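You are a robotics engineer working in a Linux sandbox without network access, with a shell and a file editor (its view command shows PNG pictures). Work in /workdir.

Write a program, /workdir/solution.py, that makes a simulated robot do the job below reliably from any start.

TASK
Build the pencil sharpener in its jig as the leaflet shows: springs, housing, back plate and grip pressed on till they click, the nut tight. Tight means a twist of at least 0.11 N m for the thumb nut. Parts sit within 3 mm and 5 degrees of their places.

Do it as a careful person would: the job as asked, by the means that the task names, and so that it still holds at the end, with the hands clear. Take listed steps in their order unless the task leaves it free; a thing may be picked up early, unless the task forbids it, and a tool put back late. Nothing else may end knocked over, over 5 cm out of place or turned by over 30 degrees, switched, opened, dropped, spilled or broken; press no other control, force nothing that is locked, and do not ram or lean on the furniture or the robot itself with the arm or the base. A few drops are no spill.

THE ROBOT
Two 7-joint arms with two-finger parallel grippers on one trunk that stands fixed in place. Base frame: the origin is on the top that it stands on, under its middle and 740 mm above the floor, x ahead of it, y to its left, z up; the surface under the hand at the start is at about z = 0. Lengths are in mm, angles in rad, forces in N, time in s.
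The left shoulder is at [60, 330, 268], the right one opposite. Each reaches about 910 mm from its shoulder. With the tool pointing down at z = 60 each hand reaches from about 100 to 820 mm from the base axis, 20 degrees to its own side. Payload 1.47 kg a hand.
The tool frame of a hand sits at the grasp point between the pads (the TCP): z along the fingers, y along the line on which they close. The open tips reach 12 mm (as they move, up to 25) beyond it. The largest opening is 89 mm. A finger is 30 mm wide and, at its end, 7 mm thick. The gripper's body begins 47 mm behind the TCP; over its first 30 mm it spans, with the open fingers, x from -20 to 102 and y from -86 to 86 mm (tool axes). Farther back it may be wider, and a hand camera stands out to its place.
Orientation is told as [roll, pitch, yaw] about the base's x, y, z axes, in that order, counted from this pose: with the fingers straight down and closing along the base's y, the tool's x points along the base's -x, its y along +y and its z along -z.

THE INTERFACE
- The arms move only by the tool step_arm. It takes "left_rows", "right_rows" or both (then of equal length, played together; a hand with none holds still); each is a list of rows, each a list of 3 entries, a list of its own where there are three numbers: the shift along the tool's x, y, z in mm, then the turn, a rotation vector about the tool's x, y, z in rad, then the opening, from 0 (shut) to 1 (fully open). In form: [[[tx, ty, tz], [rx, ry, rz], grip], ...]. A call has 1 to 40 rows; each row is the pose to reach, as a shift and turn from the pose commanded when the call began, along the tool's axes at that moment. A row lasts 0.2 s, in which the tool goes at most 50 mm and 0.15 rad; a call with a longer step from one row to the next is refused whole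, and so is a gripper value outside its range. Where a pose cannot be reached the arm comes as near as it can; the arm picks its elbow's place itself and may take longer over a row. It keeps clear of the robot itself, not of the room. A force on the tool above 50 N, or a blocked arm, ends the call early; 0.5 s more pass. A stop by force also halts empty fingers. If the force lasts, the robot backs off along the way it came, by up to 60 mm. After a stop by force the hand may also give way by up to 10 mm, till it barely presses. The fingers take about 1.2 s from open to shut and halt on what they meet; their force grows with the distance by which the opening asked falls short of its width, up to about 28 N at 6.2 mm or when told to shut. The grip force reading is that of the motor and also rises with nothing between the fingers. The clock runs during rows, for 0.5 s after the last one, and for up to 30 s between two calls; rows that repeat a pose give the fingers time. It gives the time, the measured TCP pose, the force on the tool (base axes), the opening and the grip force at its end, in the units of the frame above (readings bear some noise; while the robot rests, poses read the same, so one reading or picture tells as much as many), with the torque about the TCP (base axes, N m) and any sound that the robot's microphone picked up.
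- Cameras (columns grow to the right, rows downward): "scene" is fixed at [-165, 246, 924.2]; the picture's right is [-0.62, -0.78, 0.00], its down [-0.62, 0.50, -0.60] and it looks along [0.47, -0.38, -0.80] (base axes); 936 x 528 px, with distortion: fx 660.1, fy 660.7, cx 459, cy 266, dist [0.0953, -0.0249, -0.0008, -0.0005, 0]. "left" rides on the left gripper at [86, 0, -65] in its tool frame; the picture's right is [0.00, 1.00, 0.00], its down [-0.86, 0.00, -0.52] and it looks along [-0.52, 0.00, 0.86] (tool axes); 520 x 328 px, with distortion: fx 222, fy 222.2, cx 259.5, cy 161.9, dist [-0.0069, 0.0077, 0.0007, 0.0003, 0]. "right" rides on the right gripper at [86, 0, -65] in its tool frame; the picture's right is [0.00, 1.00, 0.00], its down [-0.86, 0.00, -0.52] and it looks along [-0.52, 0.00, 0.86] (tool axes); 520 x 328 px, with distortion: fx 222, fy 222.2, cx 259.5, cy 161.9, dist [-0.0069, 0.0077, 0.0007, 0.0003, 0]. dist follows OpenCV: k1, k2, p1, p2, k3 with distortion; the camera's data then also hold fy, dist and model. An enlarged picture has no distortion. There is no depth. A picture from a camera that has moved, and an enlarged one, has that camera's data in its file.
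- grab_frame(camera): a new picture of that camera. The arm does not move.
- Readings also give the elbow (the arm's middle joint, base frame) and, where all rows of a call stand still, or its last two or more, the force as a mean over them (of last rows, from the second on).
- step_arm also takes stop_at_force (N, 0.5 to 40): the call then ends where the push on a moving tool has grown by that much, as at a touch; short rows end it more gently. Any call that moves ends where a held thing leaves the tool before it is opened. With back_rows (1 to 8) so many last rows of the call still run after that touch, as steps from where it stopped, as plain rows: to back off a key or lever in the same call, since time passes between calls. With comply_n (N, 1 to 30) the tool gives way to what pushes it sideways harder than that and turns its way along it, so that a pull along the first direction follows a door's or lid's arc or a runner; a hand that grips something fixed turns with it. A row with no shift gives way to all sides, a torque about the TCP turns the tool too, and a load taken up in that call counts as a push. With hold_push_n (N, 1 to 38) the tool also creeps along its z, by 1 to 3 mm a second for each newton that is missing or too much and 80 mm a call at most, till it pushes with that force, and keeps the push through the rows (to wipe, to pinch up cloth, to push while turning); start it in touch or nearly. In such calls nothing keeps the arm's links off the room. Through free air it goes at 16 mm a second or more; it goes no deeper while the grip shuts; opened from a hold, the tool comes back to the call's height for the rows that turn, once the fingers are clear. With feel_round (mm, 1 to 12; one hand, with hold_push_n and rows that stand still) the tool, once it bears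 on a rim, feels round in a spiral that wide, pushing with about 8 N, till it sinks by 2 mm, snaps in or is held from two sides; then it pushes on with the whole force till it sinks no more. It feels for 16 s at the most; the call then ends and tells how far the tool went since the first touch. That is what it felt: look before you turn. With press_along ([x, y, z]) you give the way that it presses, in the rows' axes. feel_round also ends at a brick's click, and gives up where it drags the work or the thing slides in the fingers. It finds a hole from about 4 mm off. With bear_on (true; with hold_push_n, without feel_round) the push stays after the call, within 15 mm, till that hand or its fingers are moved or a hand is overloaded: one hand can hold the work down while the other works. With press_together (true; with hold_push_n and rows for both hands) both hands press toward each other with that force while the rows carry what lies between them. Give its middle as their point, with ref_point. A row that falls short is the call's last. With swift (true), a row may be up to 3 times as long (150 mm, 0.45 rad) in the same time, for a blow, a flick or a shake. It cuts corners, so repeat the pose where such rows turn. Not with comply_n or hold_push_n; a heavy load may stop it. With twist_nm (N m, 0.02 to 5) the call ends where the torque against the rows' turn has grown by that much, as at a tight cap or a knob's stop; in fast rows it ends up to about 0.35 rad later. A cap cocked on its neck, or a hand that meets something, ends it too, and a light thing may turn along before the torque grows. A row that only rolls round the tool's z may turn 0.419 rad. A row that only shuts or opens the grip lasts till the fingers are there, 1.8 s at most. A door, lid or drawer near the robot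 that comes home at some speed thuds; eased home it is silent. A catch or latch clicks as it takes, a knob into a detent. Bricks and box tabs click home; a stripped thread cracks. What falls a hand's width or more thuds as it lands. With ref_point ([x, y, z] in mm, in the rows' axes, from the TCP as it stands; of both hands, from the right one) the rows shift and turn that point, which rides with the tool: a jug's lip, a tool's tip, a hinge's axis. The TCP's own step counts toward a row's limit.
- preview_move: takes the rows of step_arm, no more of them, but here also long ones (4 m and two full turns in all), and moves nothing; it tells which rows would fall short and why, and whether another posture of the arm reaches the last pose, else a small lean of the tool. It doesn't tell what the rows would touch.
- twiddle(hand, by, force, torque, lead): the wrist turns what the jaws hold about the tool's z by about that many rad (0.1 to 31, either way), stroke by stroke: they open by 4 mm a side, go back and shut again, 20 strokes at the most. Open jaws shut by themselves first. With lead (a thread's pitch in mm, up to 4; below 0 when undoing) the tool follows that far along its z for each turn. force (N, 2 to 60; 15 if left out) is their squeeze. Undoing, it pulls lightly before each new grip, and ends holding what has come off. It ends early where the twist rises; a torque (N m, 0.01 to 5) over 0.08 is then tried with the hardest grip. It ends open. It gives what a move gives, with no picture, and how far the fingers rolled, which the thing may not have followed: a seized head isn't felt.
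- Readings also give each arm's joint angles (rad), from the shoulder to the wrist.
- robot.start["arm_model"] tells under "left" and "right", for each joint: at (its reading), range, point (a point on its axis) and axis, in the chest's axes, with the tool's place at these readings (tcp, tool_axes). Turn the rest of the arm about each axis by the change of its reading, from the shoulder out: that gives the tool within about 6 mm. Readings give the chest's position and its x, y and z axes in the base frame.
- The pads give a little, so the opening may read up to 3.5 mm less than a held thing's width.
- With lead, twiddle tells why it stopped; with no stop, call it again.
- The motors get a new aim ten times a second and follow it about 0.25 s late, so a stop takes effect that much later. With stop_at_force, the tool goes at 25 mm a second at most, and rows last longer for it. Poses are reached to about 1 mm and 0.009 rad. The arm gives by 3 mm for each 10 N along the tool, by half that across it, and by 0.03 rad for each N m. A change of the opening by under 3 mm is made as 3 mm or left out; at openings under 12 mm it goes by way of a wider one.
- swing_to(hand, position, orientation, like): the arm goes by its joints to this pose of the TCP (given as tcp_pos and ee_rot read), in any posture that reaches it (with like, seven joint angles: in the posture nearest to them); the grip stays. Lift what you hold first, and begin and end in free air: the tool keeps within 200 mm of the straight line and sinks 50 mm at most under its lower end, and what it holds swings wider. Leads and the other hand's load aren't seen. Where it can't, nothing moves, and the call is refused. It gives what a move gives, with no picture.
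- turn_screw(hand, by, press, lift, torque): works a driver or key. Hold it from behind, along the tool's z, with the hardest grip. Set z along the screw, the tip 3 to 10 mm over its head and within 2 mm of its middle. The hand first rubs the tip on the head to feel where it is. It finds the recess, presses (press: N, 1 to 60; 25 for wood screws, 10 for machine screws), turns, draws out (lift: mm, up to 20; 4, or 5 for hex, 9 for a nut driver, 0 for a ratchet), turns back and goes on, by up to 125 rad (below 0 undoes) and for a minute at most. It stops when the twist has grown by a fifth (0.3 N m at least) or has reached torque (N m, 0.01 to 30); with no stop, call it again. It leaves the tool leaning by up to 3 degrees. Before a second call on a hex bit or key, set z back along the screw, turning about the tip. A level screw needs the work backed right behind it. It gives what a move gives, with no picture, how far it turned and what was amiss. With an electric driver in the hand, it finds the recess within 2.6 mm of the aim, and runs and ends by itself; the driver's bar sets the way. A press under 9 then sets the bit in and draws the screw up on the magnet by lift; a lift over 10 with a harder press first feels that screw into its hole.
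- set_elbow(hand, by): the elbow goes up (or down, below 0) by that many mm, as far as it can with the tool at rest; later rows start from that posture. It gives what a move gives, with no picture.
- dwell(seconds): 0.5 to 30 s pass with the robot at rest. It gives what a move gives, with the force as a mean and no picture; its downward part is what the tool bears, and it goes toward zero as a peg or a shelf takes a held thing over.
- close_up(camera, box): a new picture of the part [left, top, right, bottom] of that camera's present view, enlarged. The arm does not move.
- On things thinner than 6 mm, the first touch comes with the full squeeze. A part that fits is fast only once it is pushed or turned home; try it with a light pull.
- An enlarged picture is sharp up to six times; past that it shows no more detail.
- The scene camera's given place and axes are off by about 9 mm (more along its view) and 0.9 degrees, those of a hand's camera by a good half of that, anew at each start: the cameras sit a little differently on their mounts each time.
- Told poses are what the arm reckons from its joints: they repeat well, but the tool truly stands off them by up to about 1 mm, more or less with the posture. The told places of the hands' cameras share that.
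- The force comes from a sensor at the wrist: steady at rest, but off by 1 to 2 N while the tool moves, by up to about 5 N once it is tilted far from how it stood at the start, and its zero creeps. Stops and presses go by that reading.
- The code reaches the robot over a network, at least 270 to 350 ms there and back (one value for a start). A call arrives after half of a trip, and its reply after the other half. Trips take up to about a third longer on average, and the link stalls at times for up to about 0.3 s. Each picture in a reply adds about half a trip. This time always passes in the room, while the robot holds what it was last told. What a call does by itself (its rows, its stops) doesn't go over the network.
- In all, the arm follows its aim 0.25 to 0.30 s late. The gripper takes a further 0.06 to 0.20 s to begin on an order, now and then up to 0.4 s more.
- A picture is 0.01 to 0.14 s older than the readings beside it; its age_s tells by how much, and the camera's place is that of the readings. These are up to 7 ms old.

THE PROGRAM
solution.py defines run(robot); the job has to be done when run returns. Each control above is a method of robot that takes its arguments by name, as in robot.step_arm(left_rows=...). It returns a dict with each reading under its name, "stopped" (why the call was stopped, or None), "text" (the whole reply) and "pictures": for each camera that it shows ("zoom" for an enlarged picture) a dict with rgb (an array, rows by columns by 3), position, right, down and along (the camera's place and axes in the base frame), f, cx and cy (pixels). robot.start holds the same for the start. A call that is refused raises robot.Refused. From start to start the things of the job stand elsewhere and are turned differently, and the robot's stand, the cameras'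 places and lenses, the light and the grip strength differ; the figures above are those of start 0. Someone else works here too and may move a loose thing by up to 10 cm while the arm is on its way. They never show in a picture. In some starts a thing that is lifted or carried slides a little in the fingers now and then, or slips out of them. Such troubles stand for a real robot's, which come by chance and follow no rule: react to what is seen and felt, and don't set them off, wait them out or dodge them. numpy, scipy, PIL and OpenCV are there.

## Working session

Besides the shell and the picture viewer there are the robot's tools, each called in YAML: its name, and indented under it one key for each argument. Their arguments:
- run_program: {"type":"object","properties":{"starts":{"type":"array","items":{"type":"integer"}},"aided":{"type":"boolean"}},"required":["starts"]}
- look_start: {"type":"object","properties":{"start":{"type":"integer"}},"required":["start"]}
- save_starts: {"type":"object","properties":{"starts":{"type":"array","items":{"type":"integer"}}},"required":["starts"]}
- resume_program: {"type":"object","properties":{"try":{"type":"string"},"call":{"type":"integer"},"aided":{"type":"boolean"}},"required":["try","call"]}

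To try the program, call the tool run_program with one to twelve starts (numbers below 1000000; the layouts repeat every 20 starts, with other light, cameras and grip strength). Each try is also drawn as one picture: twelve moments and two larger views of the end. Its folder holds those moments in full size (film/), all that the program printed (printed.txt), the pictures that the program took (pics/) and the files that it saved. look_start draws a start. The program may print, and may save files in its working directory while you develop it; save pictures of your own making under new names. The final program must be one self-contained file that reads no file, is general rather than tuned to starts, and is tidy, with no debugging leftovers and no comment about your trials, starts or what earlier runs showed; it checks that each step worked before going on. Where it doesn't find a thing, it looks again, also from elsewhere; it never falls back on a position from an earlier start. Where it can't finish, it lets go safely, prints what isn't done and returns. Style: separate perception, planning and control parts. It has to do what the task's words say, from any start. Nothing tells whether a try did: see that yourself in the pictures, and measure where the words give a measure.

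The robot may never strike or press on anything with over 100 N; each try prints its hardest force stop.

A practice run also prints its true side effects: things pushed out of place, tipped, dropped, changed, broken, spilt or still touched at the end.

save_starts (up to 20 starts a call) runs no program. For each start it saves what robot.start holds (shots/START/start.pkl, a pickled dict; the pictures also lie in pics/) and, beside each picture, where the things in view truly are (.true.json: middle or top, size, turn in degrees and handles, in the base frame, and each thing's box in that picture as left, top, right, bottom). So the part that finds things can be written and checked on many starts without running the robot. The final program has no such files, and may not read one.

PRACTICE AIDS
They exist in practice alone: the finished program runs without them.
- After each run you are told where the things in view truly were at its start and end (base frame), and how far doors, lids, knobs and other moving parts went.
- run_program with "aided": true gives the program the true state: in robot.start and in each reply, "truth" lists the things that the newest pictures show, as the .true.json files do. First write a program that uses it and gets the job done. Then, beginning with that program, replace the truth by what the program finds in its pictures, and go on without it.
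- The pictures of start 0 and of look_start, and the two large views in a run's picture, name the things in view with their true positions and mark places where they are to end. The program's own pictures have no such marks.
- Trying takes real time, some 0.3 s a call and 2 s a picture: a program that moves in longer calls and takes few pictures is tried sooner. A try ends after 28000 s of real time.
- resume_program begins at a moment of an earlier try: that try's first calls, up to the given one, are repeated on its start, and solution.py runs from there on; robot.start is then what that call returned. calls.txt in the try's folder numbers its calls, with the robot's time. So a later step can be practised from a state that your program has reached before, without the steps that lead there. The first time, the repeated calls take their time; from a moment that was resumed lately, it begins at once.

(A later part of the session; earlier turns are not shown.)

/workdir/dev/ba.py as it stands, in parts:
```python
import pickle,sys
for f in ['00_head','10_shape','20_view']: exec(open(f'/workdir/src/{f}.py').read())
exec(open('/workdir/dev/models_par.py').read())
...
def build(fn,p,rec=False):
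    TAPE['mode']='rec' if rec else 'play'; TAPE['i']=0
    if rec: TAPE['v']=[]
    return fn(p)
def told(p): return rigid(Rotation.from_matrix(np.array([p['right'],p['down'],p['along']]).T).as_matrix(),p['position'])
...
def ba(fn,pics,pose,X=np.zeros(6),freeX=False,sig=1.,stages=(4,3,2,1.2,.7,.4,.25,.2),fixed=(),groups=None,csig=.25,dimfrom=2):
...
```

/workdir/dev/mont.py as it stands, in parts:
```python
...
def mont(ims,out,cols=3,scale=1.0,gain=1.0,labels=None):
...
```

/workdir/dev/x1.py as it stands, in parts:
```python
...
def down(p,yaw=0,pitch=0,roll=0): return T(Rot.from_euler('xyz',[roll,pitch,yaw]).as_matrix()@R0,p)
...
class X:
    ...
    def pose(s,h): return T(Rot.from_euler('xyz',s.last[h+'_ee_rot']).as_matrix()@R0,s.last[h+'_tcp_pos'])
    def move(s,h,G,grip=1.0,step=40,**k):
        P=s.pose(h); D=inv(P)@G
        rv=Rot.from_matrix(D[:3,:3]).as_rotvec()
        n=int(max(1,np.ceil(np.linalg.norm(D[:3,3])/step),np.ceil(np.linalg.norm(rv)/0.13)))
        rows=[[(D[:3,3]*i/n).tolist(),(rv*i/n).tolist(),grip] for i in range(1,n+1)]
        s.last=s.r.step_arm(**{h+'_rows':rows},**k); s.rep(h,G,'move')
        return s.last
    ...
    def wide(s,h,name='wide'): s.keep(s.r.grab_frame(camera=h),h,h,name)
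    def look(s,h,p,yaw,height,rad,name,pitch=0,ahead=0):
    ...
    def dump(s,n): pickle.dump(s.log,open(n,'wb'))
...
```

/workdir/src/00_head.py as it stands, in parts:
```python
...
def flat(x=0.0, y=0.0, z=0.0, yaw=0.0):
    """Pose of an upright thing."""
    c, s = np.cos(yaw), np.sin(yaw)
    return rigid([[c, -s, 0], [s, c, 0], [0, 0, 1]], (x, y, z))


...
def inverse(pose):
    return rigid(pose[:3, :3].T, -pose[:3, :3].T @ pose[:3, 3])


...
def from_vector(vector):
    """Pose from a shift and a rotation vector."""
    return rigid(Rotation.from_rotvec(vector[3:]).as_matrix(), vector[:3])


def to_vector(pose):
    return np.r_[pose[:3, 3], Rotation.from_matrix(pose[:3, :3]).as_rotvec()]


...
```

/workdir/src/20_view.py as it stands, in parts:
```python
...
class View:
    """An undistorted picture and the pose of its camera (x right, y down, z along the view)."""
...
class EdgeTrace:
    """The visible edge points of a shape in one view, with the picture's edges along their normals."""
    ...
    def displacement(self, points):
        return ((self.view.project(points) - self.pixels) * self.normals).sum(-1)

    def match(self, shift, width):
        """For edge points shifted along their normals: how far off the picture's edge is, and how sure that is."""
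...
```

View /workdir/pics/m.png

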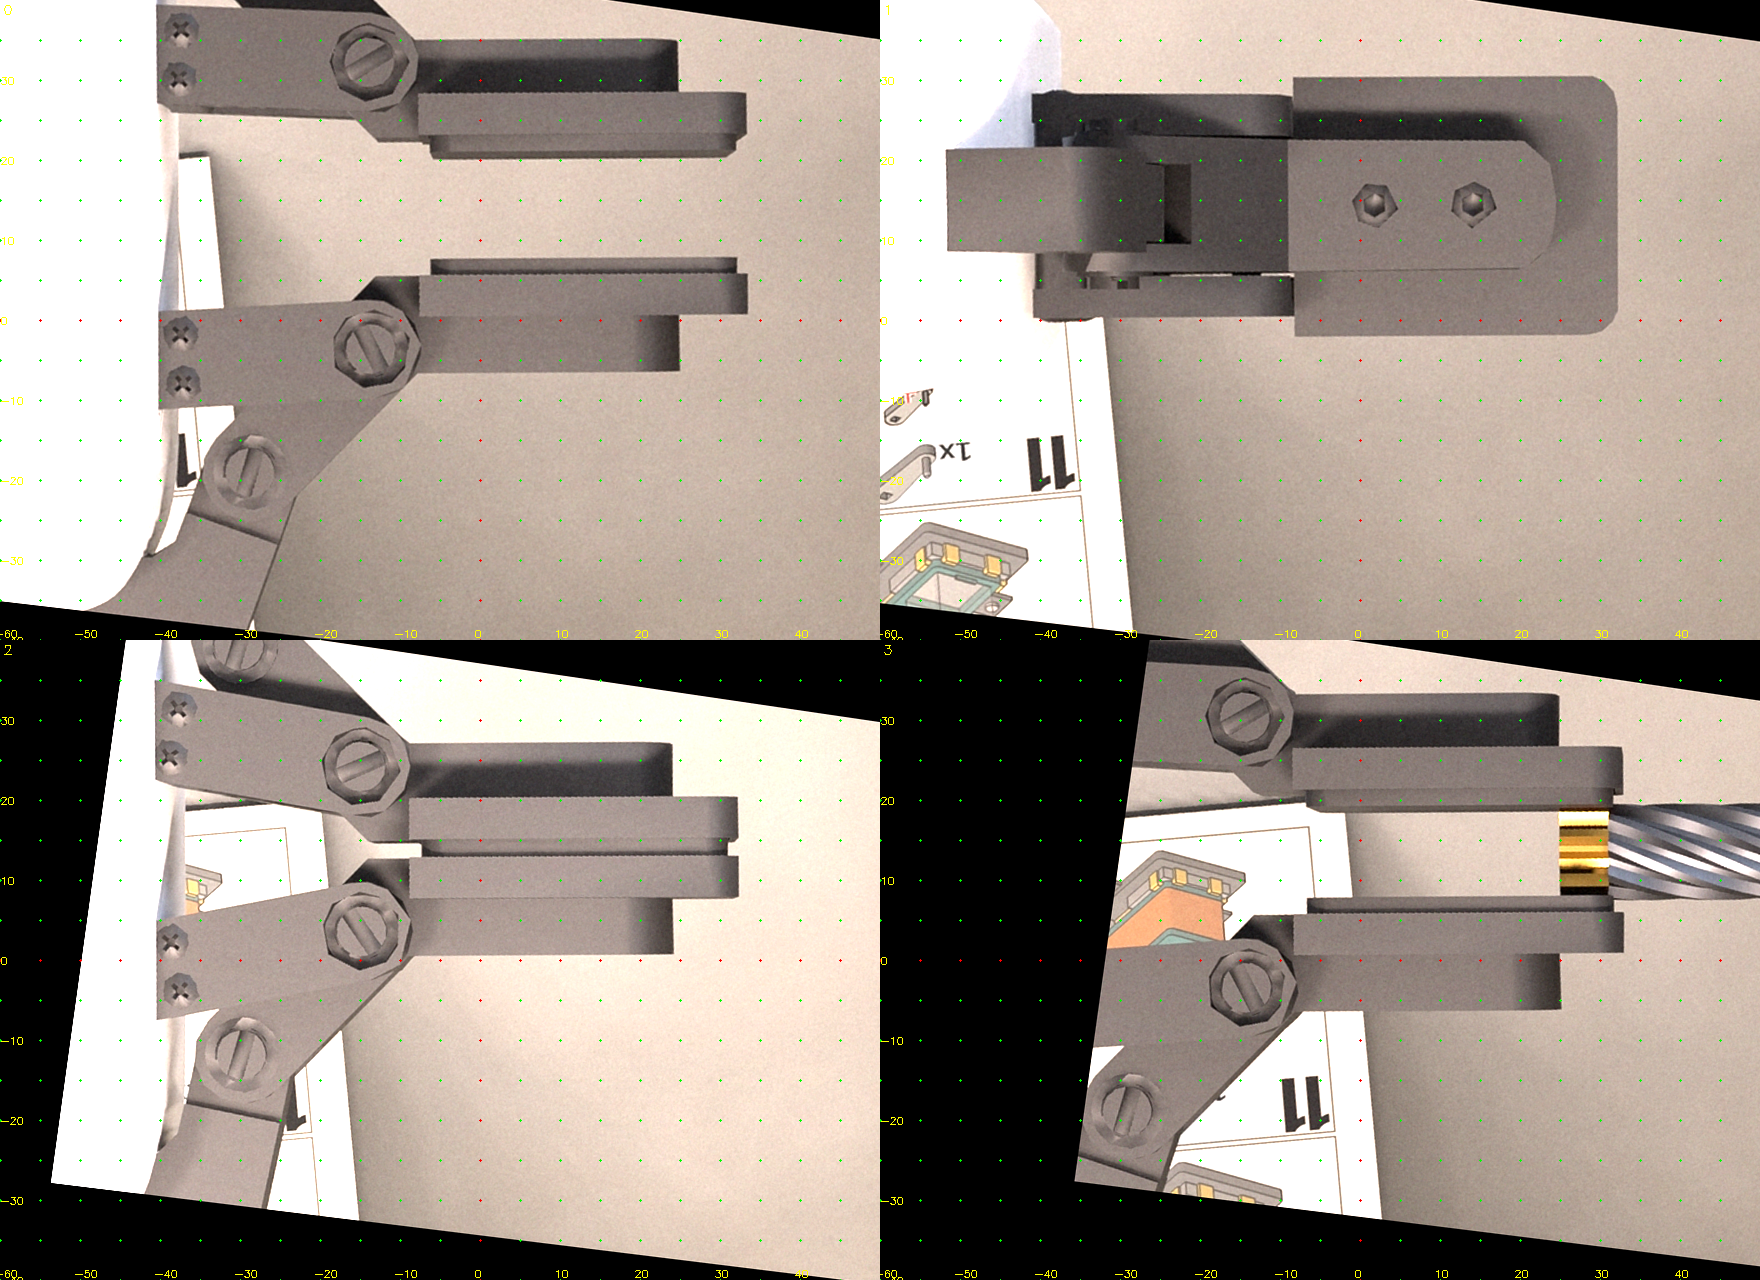

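```bash
cd /workdir; cat > src/30_fit.py <<'E'
@dataclass
class Fit:
    """A pose found in pictures: the share of its edges that the pictures bear out, and how many were in view."""
    pose: np.ndarray
    score: float
    points: int


def sensitivities(trace, pivot):
    """How far each edge point moves across its edge, in pixels, for small shifts and turns about the pivot."""
    arms = trace.points - pivot[:3, 3]
    moves = [np.broadcast_to(axis, arms.shape) for axis in pivot[:3, :3].T]
    moves += [np.cross(axis, arms) for axis in pivot[:3, :3].T]
    return np.stack([trace.displacement(trace.points + 1e-4 * move) / 1e-4 for move in moves], 1)


def traces_of(views, shape, pose, others, width):
    traces = []
    for view in views:
        scale = view.focal / np.linalg.norm(pose[:3, 3] - view.pose[:3, 3])
        trace = EdgeTrace(view, shape, pose, others, 2.5 * width, 1.0 if width * scale < 5 else 2.0)
        if len(trace.index):
            traces.append(trace)
    return traces


def settle(traces, jacobians, width, spread, offset):
    """The step in the unknowns that lays the edge points on the pictures' edges, given their prior spread."""
    step = np.zeros(len(spread))
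    for _ in range(8):
        matrix, pull = np.diag(spread ** -2.0), -(offset + step) / spread ** 2
        for trace, jacobian in zip(traces, jacobians):
            pixels = max(0.8, width * trace.scale)
            miss, sure, _ = trace.match(jacobian @ step, pixels)
            weight = sure * trace.weights / (3 * pixels ** 2)
            matrix += jacobian.T @ (jacobian * weight[:, None])
            pull += jacobian.T @ (weight * miss)
        step += np.linalg.solve(matrix, pull)
    return step


def rate(views, shape, pose, others=(), width=0.25):
    traces = traces_of(views, shape, pose, others, width)
    if not traces:
        return Fit(pose, 0.0, 0)
    found = np.concatenate([t.match(np.zeros(len(t.index)), max(1.0, width * t.scale))[2] for t in traces])
    weights = np.concatenate([t.weights for t in traces])
    return Fit(pose, float(found @ weights / (weights.sum() + 3)), len(weights))


def refine(views, shape, pose, spread, others=(), widths=(1.5, 0.8, 0.4, 0.2, 0.2), pivot=None, start=None):
    """Fits a shape's pose; spread is the uncertainty of the given pose along and about the pivot's axes."""
    pivot = pose if pivot is None else pivot
    spread, rest = np.array(spread, float), inverse(pivot) @ pose
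    offset = np.zeros(6) if start is None else to_vector(inverse(pivot) @ start @ inverse(rest))
    for width in widths:
        frame = pivot @ from_vector(offset)
        traces = traces_of(views, shape, frame @ rest, others, width)
        step = settle(traces, [sensitivities(trace, frame) for trace in traces], width, spread, offset)
        offset = to_vector(from_vector(offset) @ from_vector(step))
    return rate(views, shape, pivot @ from_vector(offset) @ rest, others)


E
sed -i "s/\['00_head','10_shape','20_view'\]/['00_head','10_shape','20_view','30_fit']/" dev/ba.py
cat > dev/t2.py <<'E'
exec(open('/workdir/dev/ba.py').read())
L=pickle.load(open('runs/011_start8/a.pkl','rb'))
X=np.load('dev/X8r.npy')
def init(fn,pics,name,off,X,yaws=(0,90,180,270)):
    t=[t for t in pics[0]['truth'] if t['name']==name][0]
    sh=build(fn,fn.p,True); vs=[View(q,told(q)@from_vector(X)) for q in pics[:3]]
    F=[refine(vs,sh,flat(*t['centre'][:2],0,np.radians(t['yaw']+y))@flat(off),[3,3,.01,1e-4,1e-4,.05],widths=(3,2,1,.5,.3)) for y in yaws]
    print(name,[round(f.score,2) for f in F],t['centre'],t['yaw']); return max(F,key=lambda f:f.score).pose
out=[]
for fn,name,idx,off in [(chuck,'chuck',range(23,27),-8.5),(back,'back plate',range(27,32),26),(drawer,'clear drawer',range(32,37),0),(front,'front plate',range(37,52),26),(crank,'crank',range(52,55),21.5)]:
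    pics=[L[i] for i in idx]
    P=init(fn,pics,name,off,X)
    _,ims=ba(fn,pics,P,X=X,sig=.7,stages=(1,.7,.5,.3,.2,.15),dimfrom=0); out+=ims[1:3] if fn is not front else [ims[3],ims[4],ims[7],ims[11]]
mont(out,'pics/m.png',3,.62)
E
time python dev/t2.py
```

```text
chuck [0.06, 0.44, 0.09, 0.12] [169.0, -10.0, 23.0] -91.0
chuck a=22.73 w=22.82 t=11.54 r=7.12 b=0.67 h=5.47 x=16.55 y=16.49 pr=2.50 pz=45.61? pt=1.48 tx=40.14 t0=4.70 t1=13.35 tz=9.40?
 pose [160.372  -8.709  -0.391  -0.      0.     -0.024] X [ 3.001 -2.709  2.395  0.005 -0.006 -0.002] cam rms [0.087 0.075 0.313 0.    0.    0.001] score 0.76
back plate [0.03, 0.61, 0.03, 0.46] [310.0, 41.0, 6.0] -3.0
back x0=-81.91? x1=30.15 w=28.98 z0=3.18? t=10.53? r0=3.93? r1=13.31? b=0.55? h=4.74
 pose [311.54   68.051  -0.613   0.     -0.      1.516] X [ 3.001 -2.709  2.395  0.005 -0.006 -0.002] cam rms [0.132 0.033 0.229 0.    0.    0.   ] score 0.88
clear drawer [0.15, 0.38, 0.12, 0.17] [173.0, 70.0, 27.0] -118.0
drawer a=20.71 w=22.78 h=51.61? s0=12.57 s1=16.66 sw=19.68
 pose [172.726  72.29    0.974  -0.     -0.     -0.495] X [ 3.001 -2.709  2.395  0.005 -0.006 -0.002] cam rms [0.305 0.16  0.288 0.001 0.    0.   ] score 0.64
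front plate [0.05, 0.64, 0.03, 0.24] [211.0, 184.0, 29.0] -73.0
front x0=-82.05 x1=30.11 w=29.10 t=7.84 r0=4.27 r1=13.47 w0=-75.46 w1=-32.63 ww=23.42 rc=4.55 hx=16.52 hy=16.48 hr=3.07 bo=10.83 bi=8.40 bh=12.46 px=16.51 py=16.49 pr=3.94 pz=47.89 qr=2.02 qz=57.85 qt=1.19 l0=-20.89 l1=9.06 li=23.95 lo=25.61 lz=12.11
 pose [235.803 193.304  -0.691  -0.      0.      0.3  ] X [ 3.001 -2.709  2.395  0.005 -0.006 -0.002] cam rms [0.093 0.175 0.268 0.    0.001 0.   ] score 0.7
crank [0.21, 0.01, 0.32, 0.01] [240.0, -436.0, 12.0] -98.0
crank L=45.88 a=8.83 b=5.86 t=8.34 q=3.30 pr=2.51 pz=24.57? pt=1.48
 pose [ 243.517 -412.9     -1.133    0.      -0.       1.425] X [ 3.001 -2.709  2.395  0.005 -0.006 -0.002] cam rms [0.074 0.12  0.298 0.    0.    0.   ] score 0.79
real	0m13.602s
user	0m17.537s
sys	0m0.367s
```

View /workdir/pics/m.png

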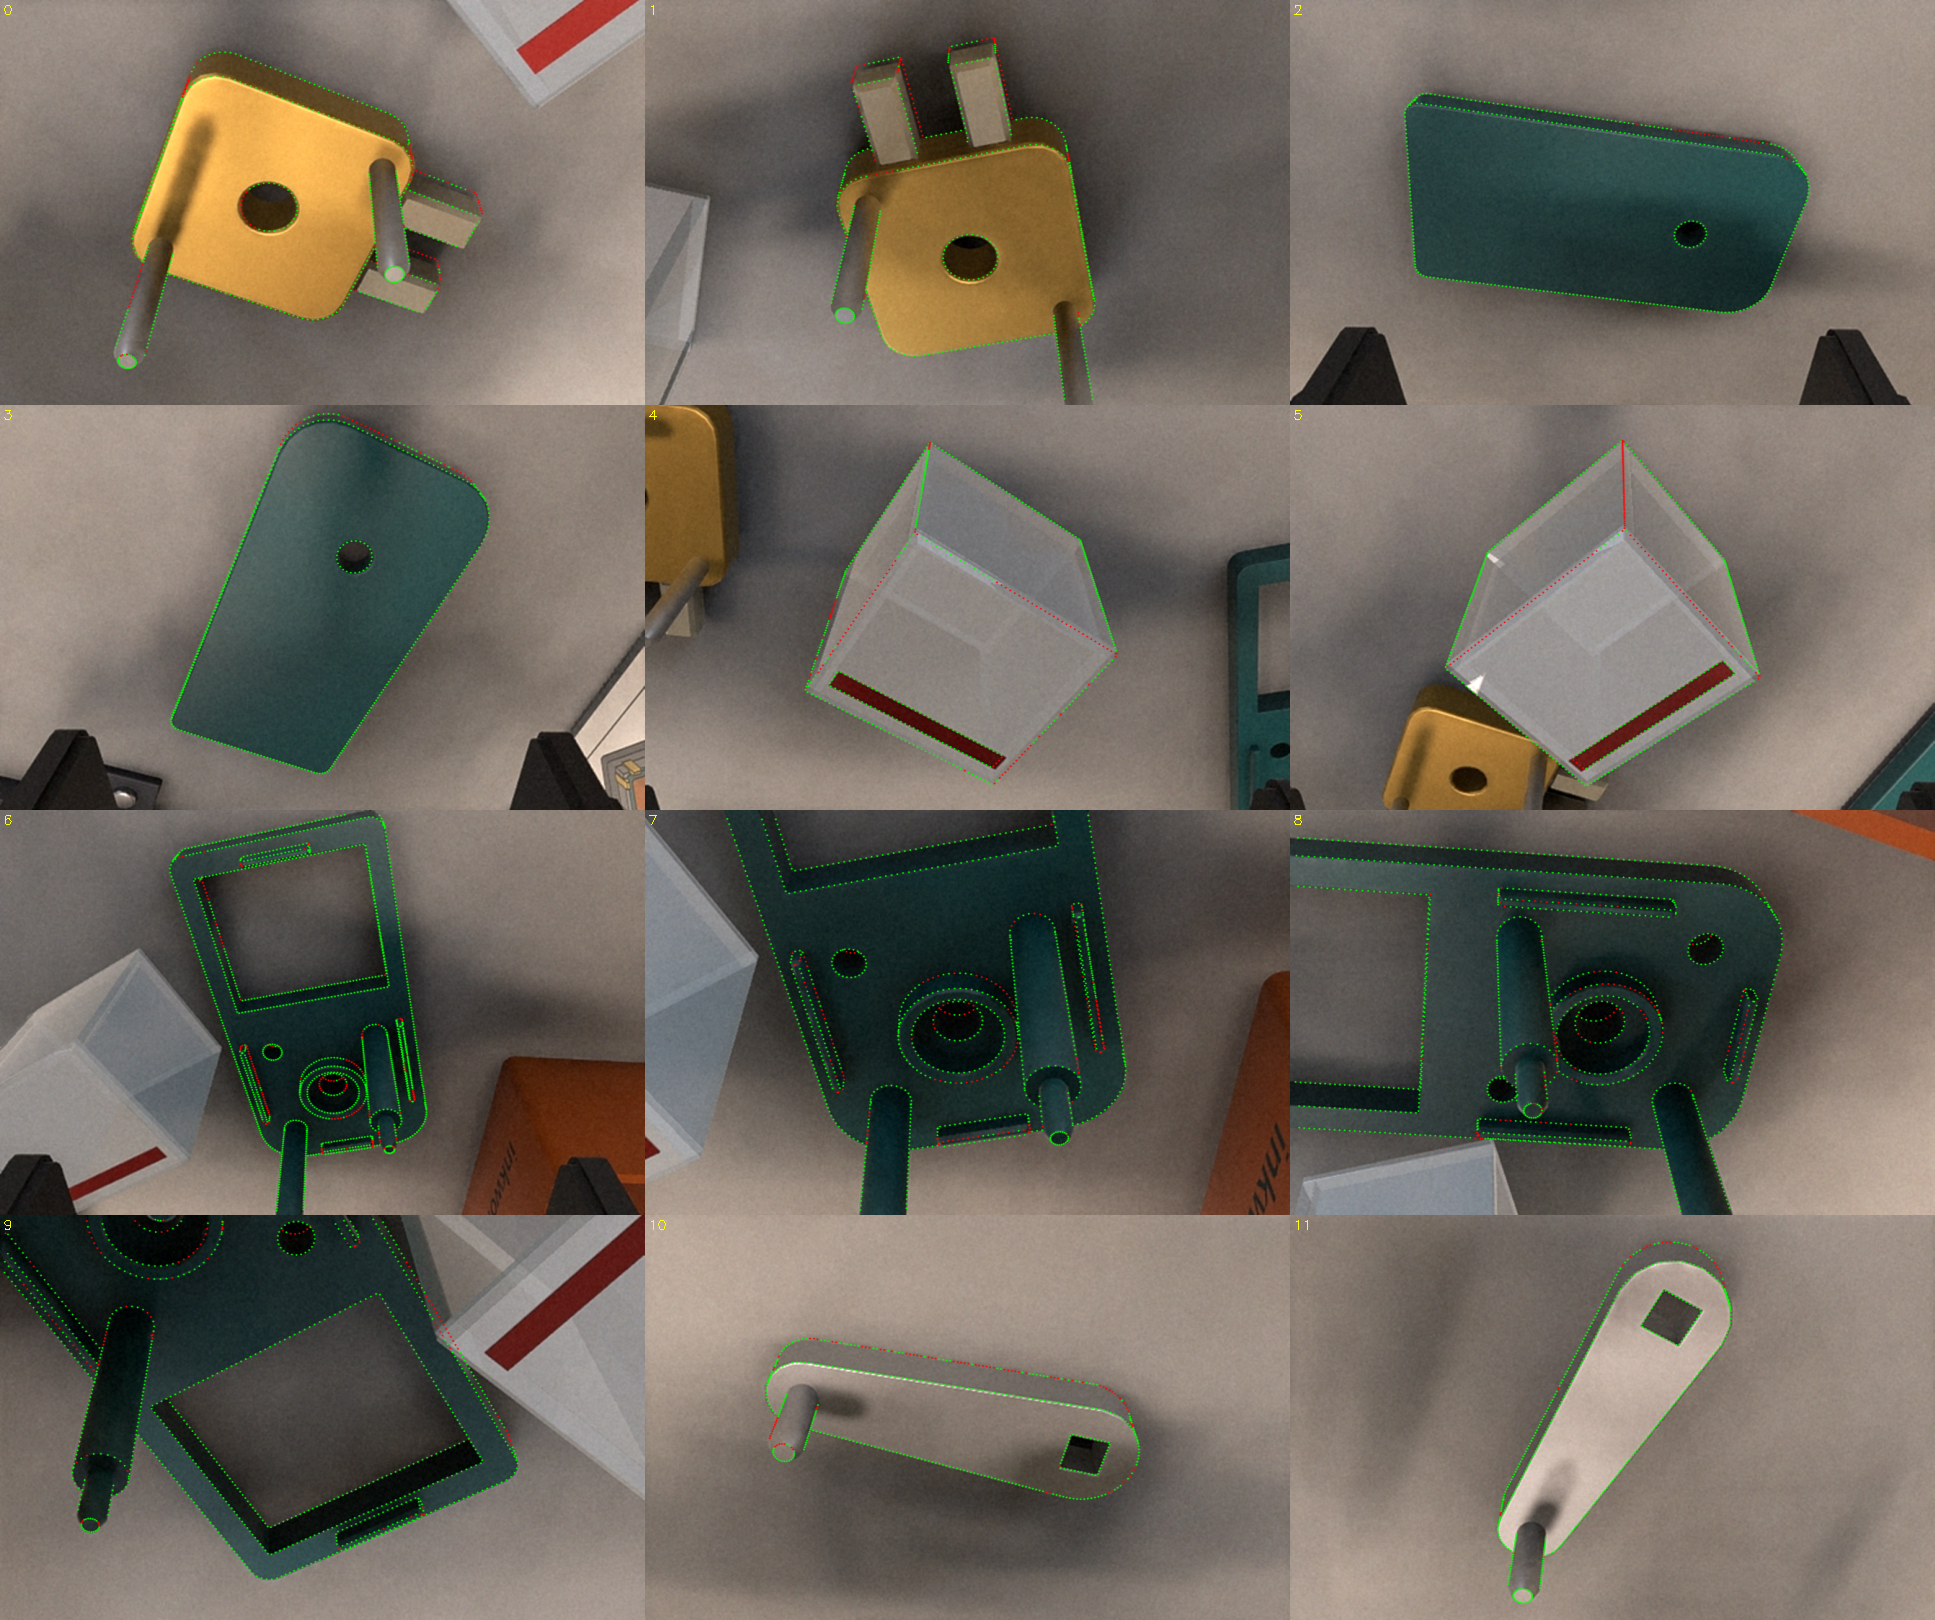

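```bash
cd /workdir
python - <<'E'
import json,glob
for s in (10,):
    d={}
    for f in glob.glob(f'/workdir/shots/{s}/pics/*.true.json'):
        for t in json.load(open(f))['things']: d[t['name']+str(t['centre'])]=t['yaw']
    print(d)
E
cat dev/x1.py > solution.py; cat >> solution.py <<'E'
def run(robot):
    x=X(robot)
    x.move('left',down([400,350,420]))
    x.move('right',down([300,-520,420])); x.wide('right'); x.wide('scene')
    h='right'
    try:
        for n,rad,ht,yaws in [('ring gear',27,62,(0,1.2,-1.4,2.2)),('thumb nut',18,62,(0,-1,-2,-.5)),('crank grip',20,70,(0,-1.5,-2.5,2)),('fluted roller',22,125,(0,-1.5,2.6,1.5)),('feed spring0',22,125,(0,-1.5,2.6)),('spindle',45,130,(0,-1.5,2.6,1.5)),('pegged block',90,130,(0,-1.5,2.6,1.5))]:
            if n not in x.truth: print('missing',n); continue
            for yaw in yaws:
                P=x.pose(h)
                if P[2,3]<140: P[2,3]=140; x.move(h,P)
                x.look(h,x.truth[n]['centre'],yaw,max(ht,125),rad,n)
    finally: x.dump('a.pkl')
E
```

```text
{'chuck[225.0, -1.0, 23.0]': -95.0, 'front plate[215.0, 159.0, 29.0]': -104.0, 'bush[248.0, -220.0, 7.0]': -89.0, 'spindle[309.0, -230.0, 44.0]': -78.0, 'fluted roller[320.0, -281.0, 26.0]': -78.0, 'ring gear[167.0, -366.0, 4.0]': -48.0, 'clear drawer[143.0, -9.0, 27.0]': -100.0, 'collar[214.0, -299.0, 4.0]': -70.0, 'crank[227.0, -469.0, 12.0]': -98.0, 'feed spring[329.0, -325.0, 27.0]': -78.0, 'feed spring[339.0, -369.0, 27.0]': -78.0, 'housing[350.0, 270.0, 26.0]': -84.0, 'back plate[341.0, 82.0, 6.0]': -5.0, 'thumb nut[194.0, -546.0, 7.0]': -89.0, 'crank grip[237.0, -351.0, 13.0]': -112.0, 'leaflet[530.0, -234.0, 133.0]': -100.0}
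```

run_program:
  starts: [10]
  aided: true

```text
start 10: the program ran to its end; ended at 157 s after 92 calls; force stops 0; side effects: none; picture: runs/012_start10/film.png
truly, at the start (base frame, mm): chuck middle [225.0, -1.0, 23.0], turned -95.0 degrees; front plate middle [215.0, 159.0, 29.0], turned -104.0 degrees; bush middle [248.0, -220.0, 7.0], turned -89.0 degrees; spindle middle [309.0, -230.0, 44.0], turned -78.0 degrees; fluted roller middle [320.0, -281.0, 26.0], turned -78.0 degrees; ring gear middle [167.0, -366.0, 4.0], turned -48.0 degrees; clear drawer middle [143.0, -9.0, 27.0], turned -100.0 degrees; collar middle [214.0, -299.0, 4.0], turned -70.0 degrees; crank middle [227.0, -469.0, 12.0], turned -98.0 degrees; feed spring middle [329.0, -325.0, 27.0], turned -78.0 degrees; feed spring middle [339.0, -369.0, 27.0], turned -78.0 degrees; housing middle [350.0, 270.0, 26.0], turned -84.0 degrees; back plate middle [341.0, 82.0, 6.0], turned -5.0 degrees; thumb nut middle [194.0, -546.0, 7.0], turned -89.0 degrees; crank grip middle [237.0, -351.0, 13.0], turned -112.0 degrees; leaflet middle [530.0, -234.0, 133.0], turned -100.0 degrees
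truly, at the end (base frame, mm): chuck middle [225.0, -1.0, 23.0], turned -95.0 degrees; front plate middle [215.0, 159.0, 29.0], turned -104.0 degrees; bush middle [248.0, -220.0, 7.0], turned -89.0 degrees; spindle middle [309.0, -230.0, 44.0], turned -78.0 degrees; fluted roller middle [320.0, -281.0, 26.0], turned -78.0 degrees; ring gear middle [167.0, -366.0, 4.0], turned -48.0 degrees; clear drawer middle [143.0, -9.0, 27.0], turned -100.0 degrees; collar middle [214.0, -299.0, 4.0], turned -70.0 degrees; crank middle [227.0, -469.0, 12.0], turned -98.0 degrees; feed spring middle [329.0, -325.0, 27.0], turned -78.0 degrees; feed spring middle [339.0, -369.0, 27.0], turned -78.0 degrees; housing middle [350.0, 270.0, 26.0], turned -84.0 degrees; back plate middle [341.0, 82.0, 6.0], turned -5.0 degrees; crank grip middle [237.0, -351.0, 13.0], turned -112.0 degrees; pegged block middle [323.0, -295.0, 12.0], turned -78.0 degrees; leaflet middle [530.0, -234.0, 133.0], turned -100.0 degrees
023, 0.915, 1.761]
right swing t 89.7 err [ 0.4  0.2 -0.2] [-0.002 -0.     0.002] None [0.578, -0.738, -0.609, 2.887, -0.489, 0.955, -2.74]
right move t 92.8 err [-0.1 -0.7 -0.1] [ 0.    -0.002 -0.   ] None [0.576, -0.777, -0.585, 2.862, -0.471, 1.018, -2.742]
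right swing t 95.2 err [-0.2 -0.1  0.6] [ 0.002 -0.002  0.005] None [0.082, -0.567, -0.019, 2.871, -0.016, 0.84, -1.56]
right move t 98.3 err [ 0.4  0.1 -1. ] [-0.004  0.001 -0.002] None [0.086, -0.609, -0.021, 2.847, -0.017, 0.904, -1.562]
right swing t 101.8 err [-0.1  0.6  0.3] [ 0.002 -0.002 -0.001] None [-0.014, -0.52, 0.007, 2.841, 0.009, 0.822, 0.525]
right move t 105.0 err [-0.  -0.6 -0.7] [-0.     0.002 -0.002] None [-0.014, -0.559, 0.009, 2.815, 0.009, 0.883, 0.525]
right swing t 109.8 err [-0.1  0.1  0.2] [ 0.002 -0.    -0.004] None [0.419, -0.607, -0.031, 2.88, -0.026, 0.869, -2.735]
right move t 112.9 err [ 0.1 -0.  -0.5] [-0.    -0.002  0.   ] None [0.421, -0.634, -0.031, 2.861, -0.026, 0.913, -2.733]
right swing t 115.7 err [-0.2  0.5  0. ] [ 0.004 -0.002  0.003] None [0.4, -0.572, 0.0, 2.857, 0.0, 0.86, -1.239]
right move t 118.8 err [-0.2 -0.7  0.8] [-0. -0. -0.] None [0.4, -0.599, -0.002, 2.845, -0.002, 0.899, -1.241]
right swing t 122.3 err [ 0.  -0.2 -0.2] [ 0.     0.005 -0.   ] None [0.363, -0.572, 0.007, 2.859, 0.0, 0.852, 0.909]
right move t 125.4 err [-0.1  0.2 -0.2] [-0. -0. -0.] None [0.363, -0.599, 0.007, 2.843, 0.0, 0.894, 0.908]
right swing t 127.7 err [-0.2 -0.  -0.3] [ 0.     0.003 -0.002] None [0.358, -0.595, 0.01, 2.871, 0.003, 0.867, 2.004]
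right move t 130.9 err [0.1 0.4 0.4] [ 0.002 -0.     0.   ] None [0.356, -0.62, 0.012, 2.855, 0.005, 0.904, 2.0]
right swing t 137.5 err [ 0.1 -0.5  0.2] [-0.003  0.002  0.001] None [0.433, -0.752, -0.325, 2.937, -0.267, 0.948, -2.791]
right move t 140.6 err [0.  0.8 0. ] [ 0.    -0.002 -0.   ] None [0.436, -0.775, -0.314, 2.918, -0.26, 0.99, -2.787]
right swing t 143.3 err [ 0.3  0.5 -0.4] [ 0.001 -0.002 -0.001] None [0.23, -0.583, -0.005, 2.862, -0.005, 0.864, -1.414]
right move t 146.4 err [ 0.1 -0.3  0.2] [ 0. -0.  0.] None [0.23, -0.609, -0.007, 2.848, -0.007, 0.902, -1.415]
right swing t 149.9 err [ 0.1 -0.3  0.2] [ 0.002 -0.004  0.003] None [0.068, -0.506, 0.009, 2.815, 0.01, 0.834, 0.614]
right move t 152.9 err [-0.5  0.4  0.1] [ 0.001 -0.     0.   ] None [0.068, -0.534, 0.009, 2.801, 0.01, 0.874, 0.613]
right swing t 155.2 err [-0.4 -0.1  0. ] [-0.002  0.004  0.003] None [0.037, -0.614, 0.007, 2.883, 0.002, 0.876, 1.684]
```

```bash
cd /workdir; python - <<'E'
import pickle,sys,cv2
sys.path.insert(0,'dev'); from mont import mont
L=pickle.load(open('runs/012_start10/a.pkl','rb'))
I=[i for i,p in enumerate(L) if p['name']!='wide']
mont([L[i]['rgb'][:,:,::-1] for i in I],'pics/m.png',4,.92,1.5,[f"{i} {L[i]['name']}" for i in I])
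E
```

```text
(no output)
```

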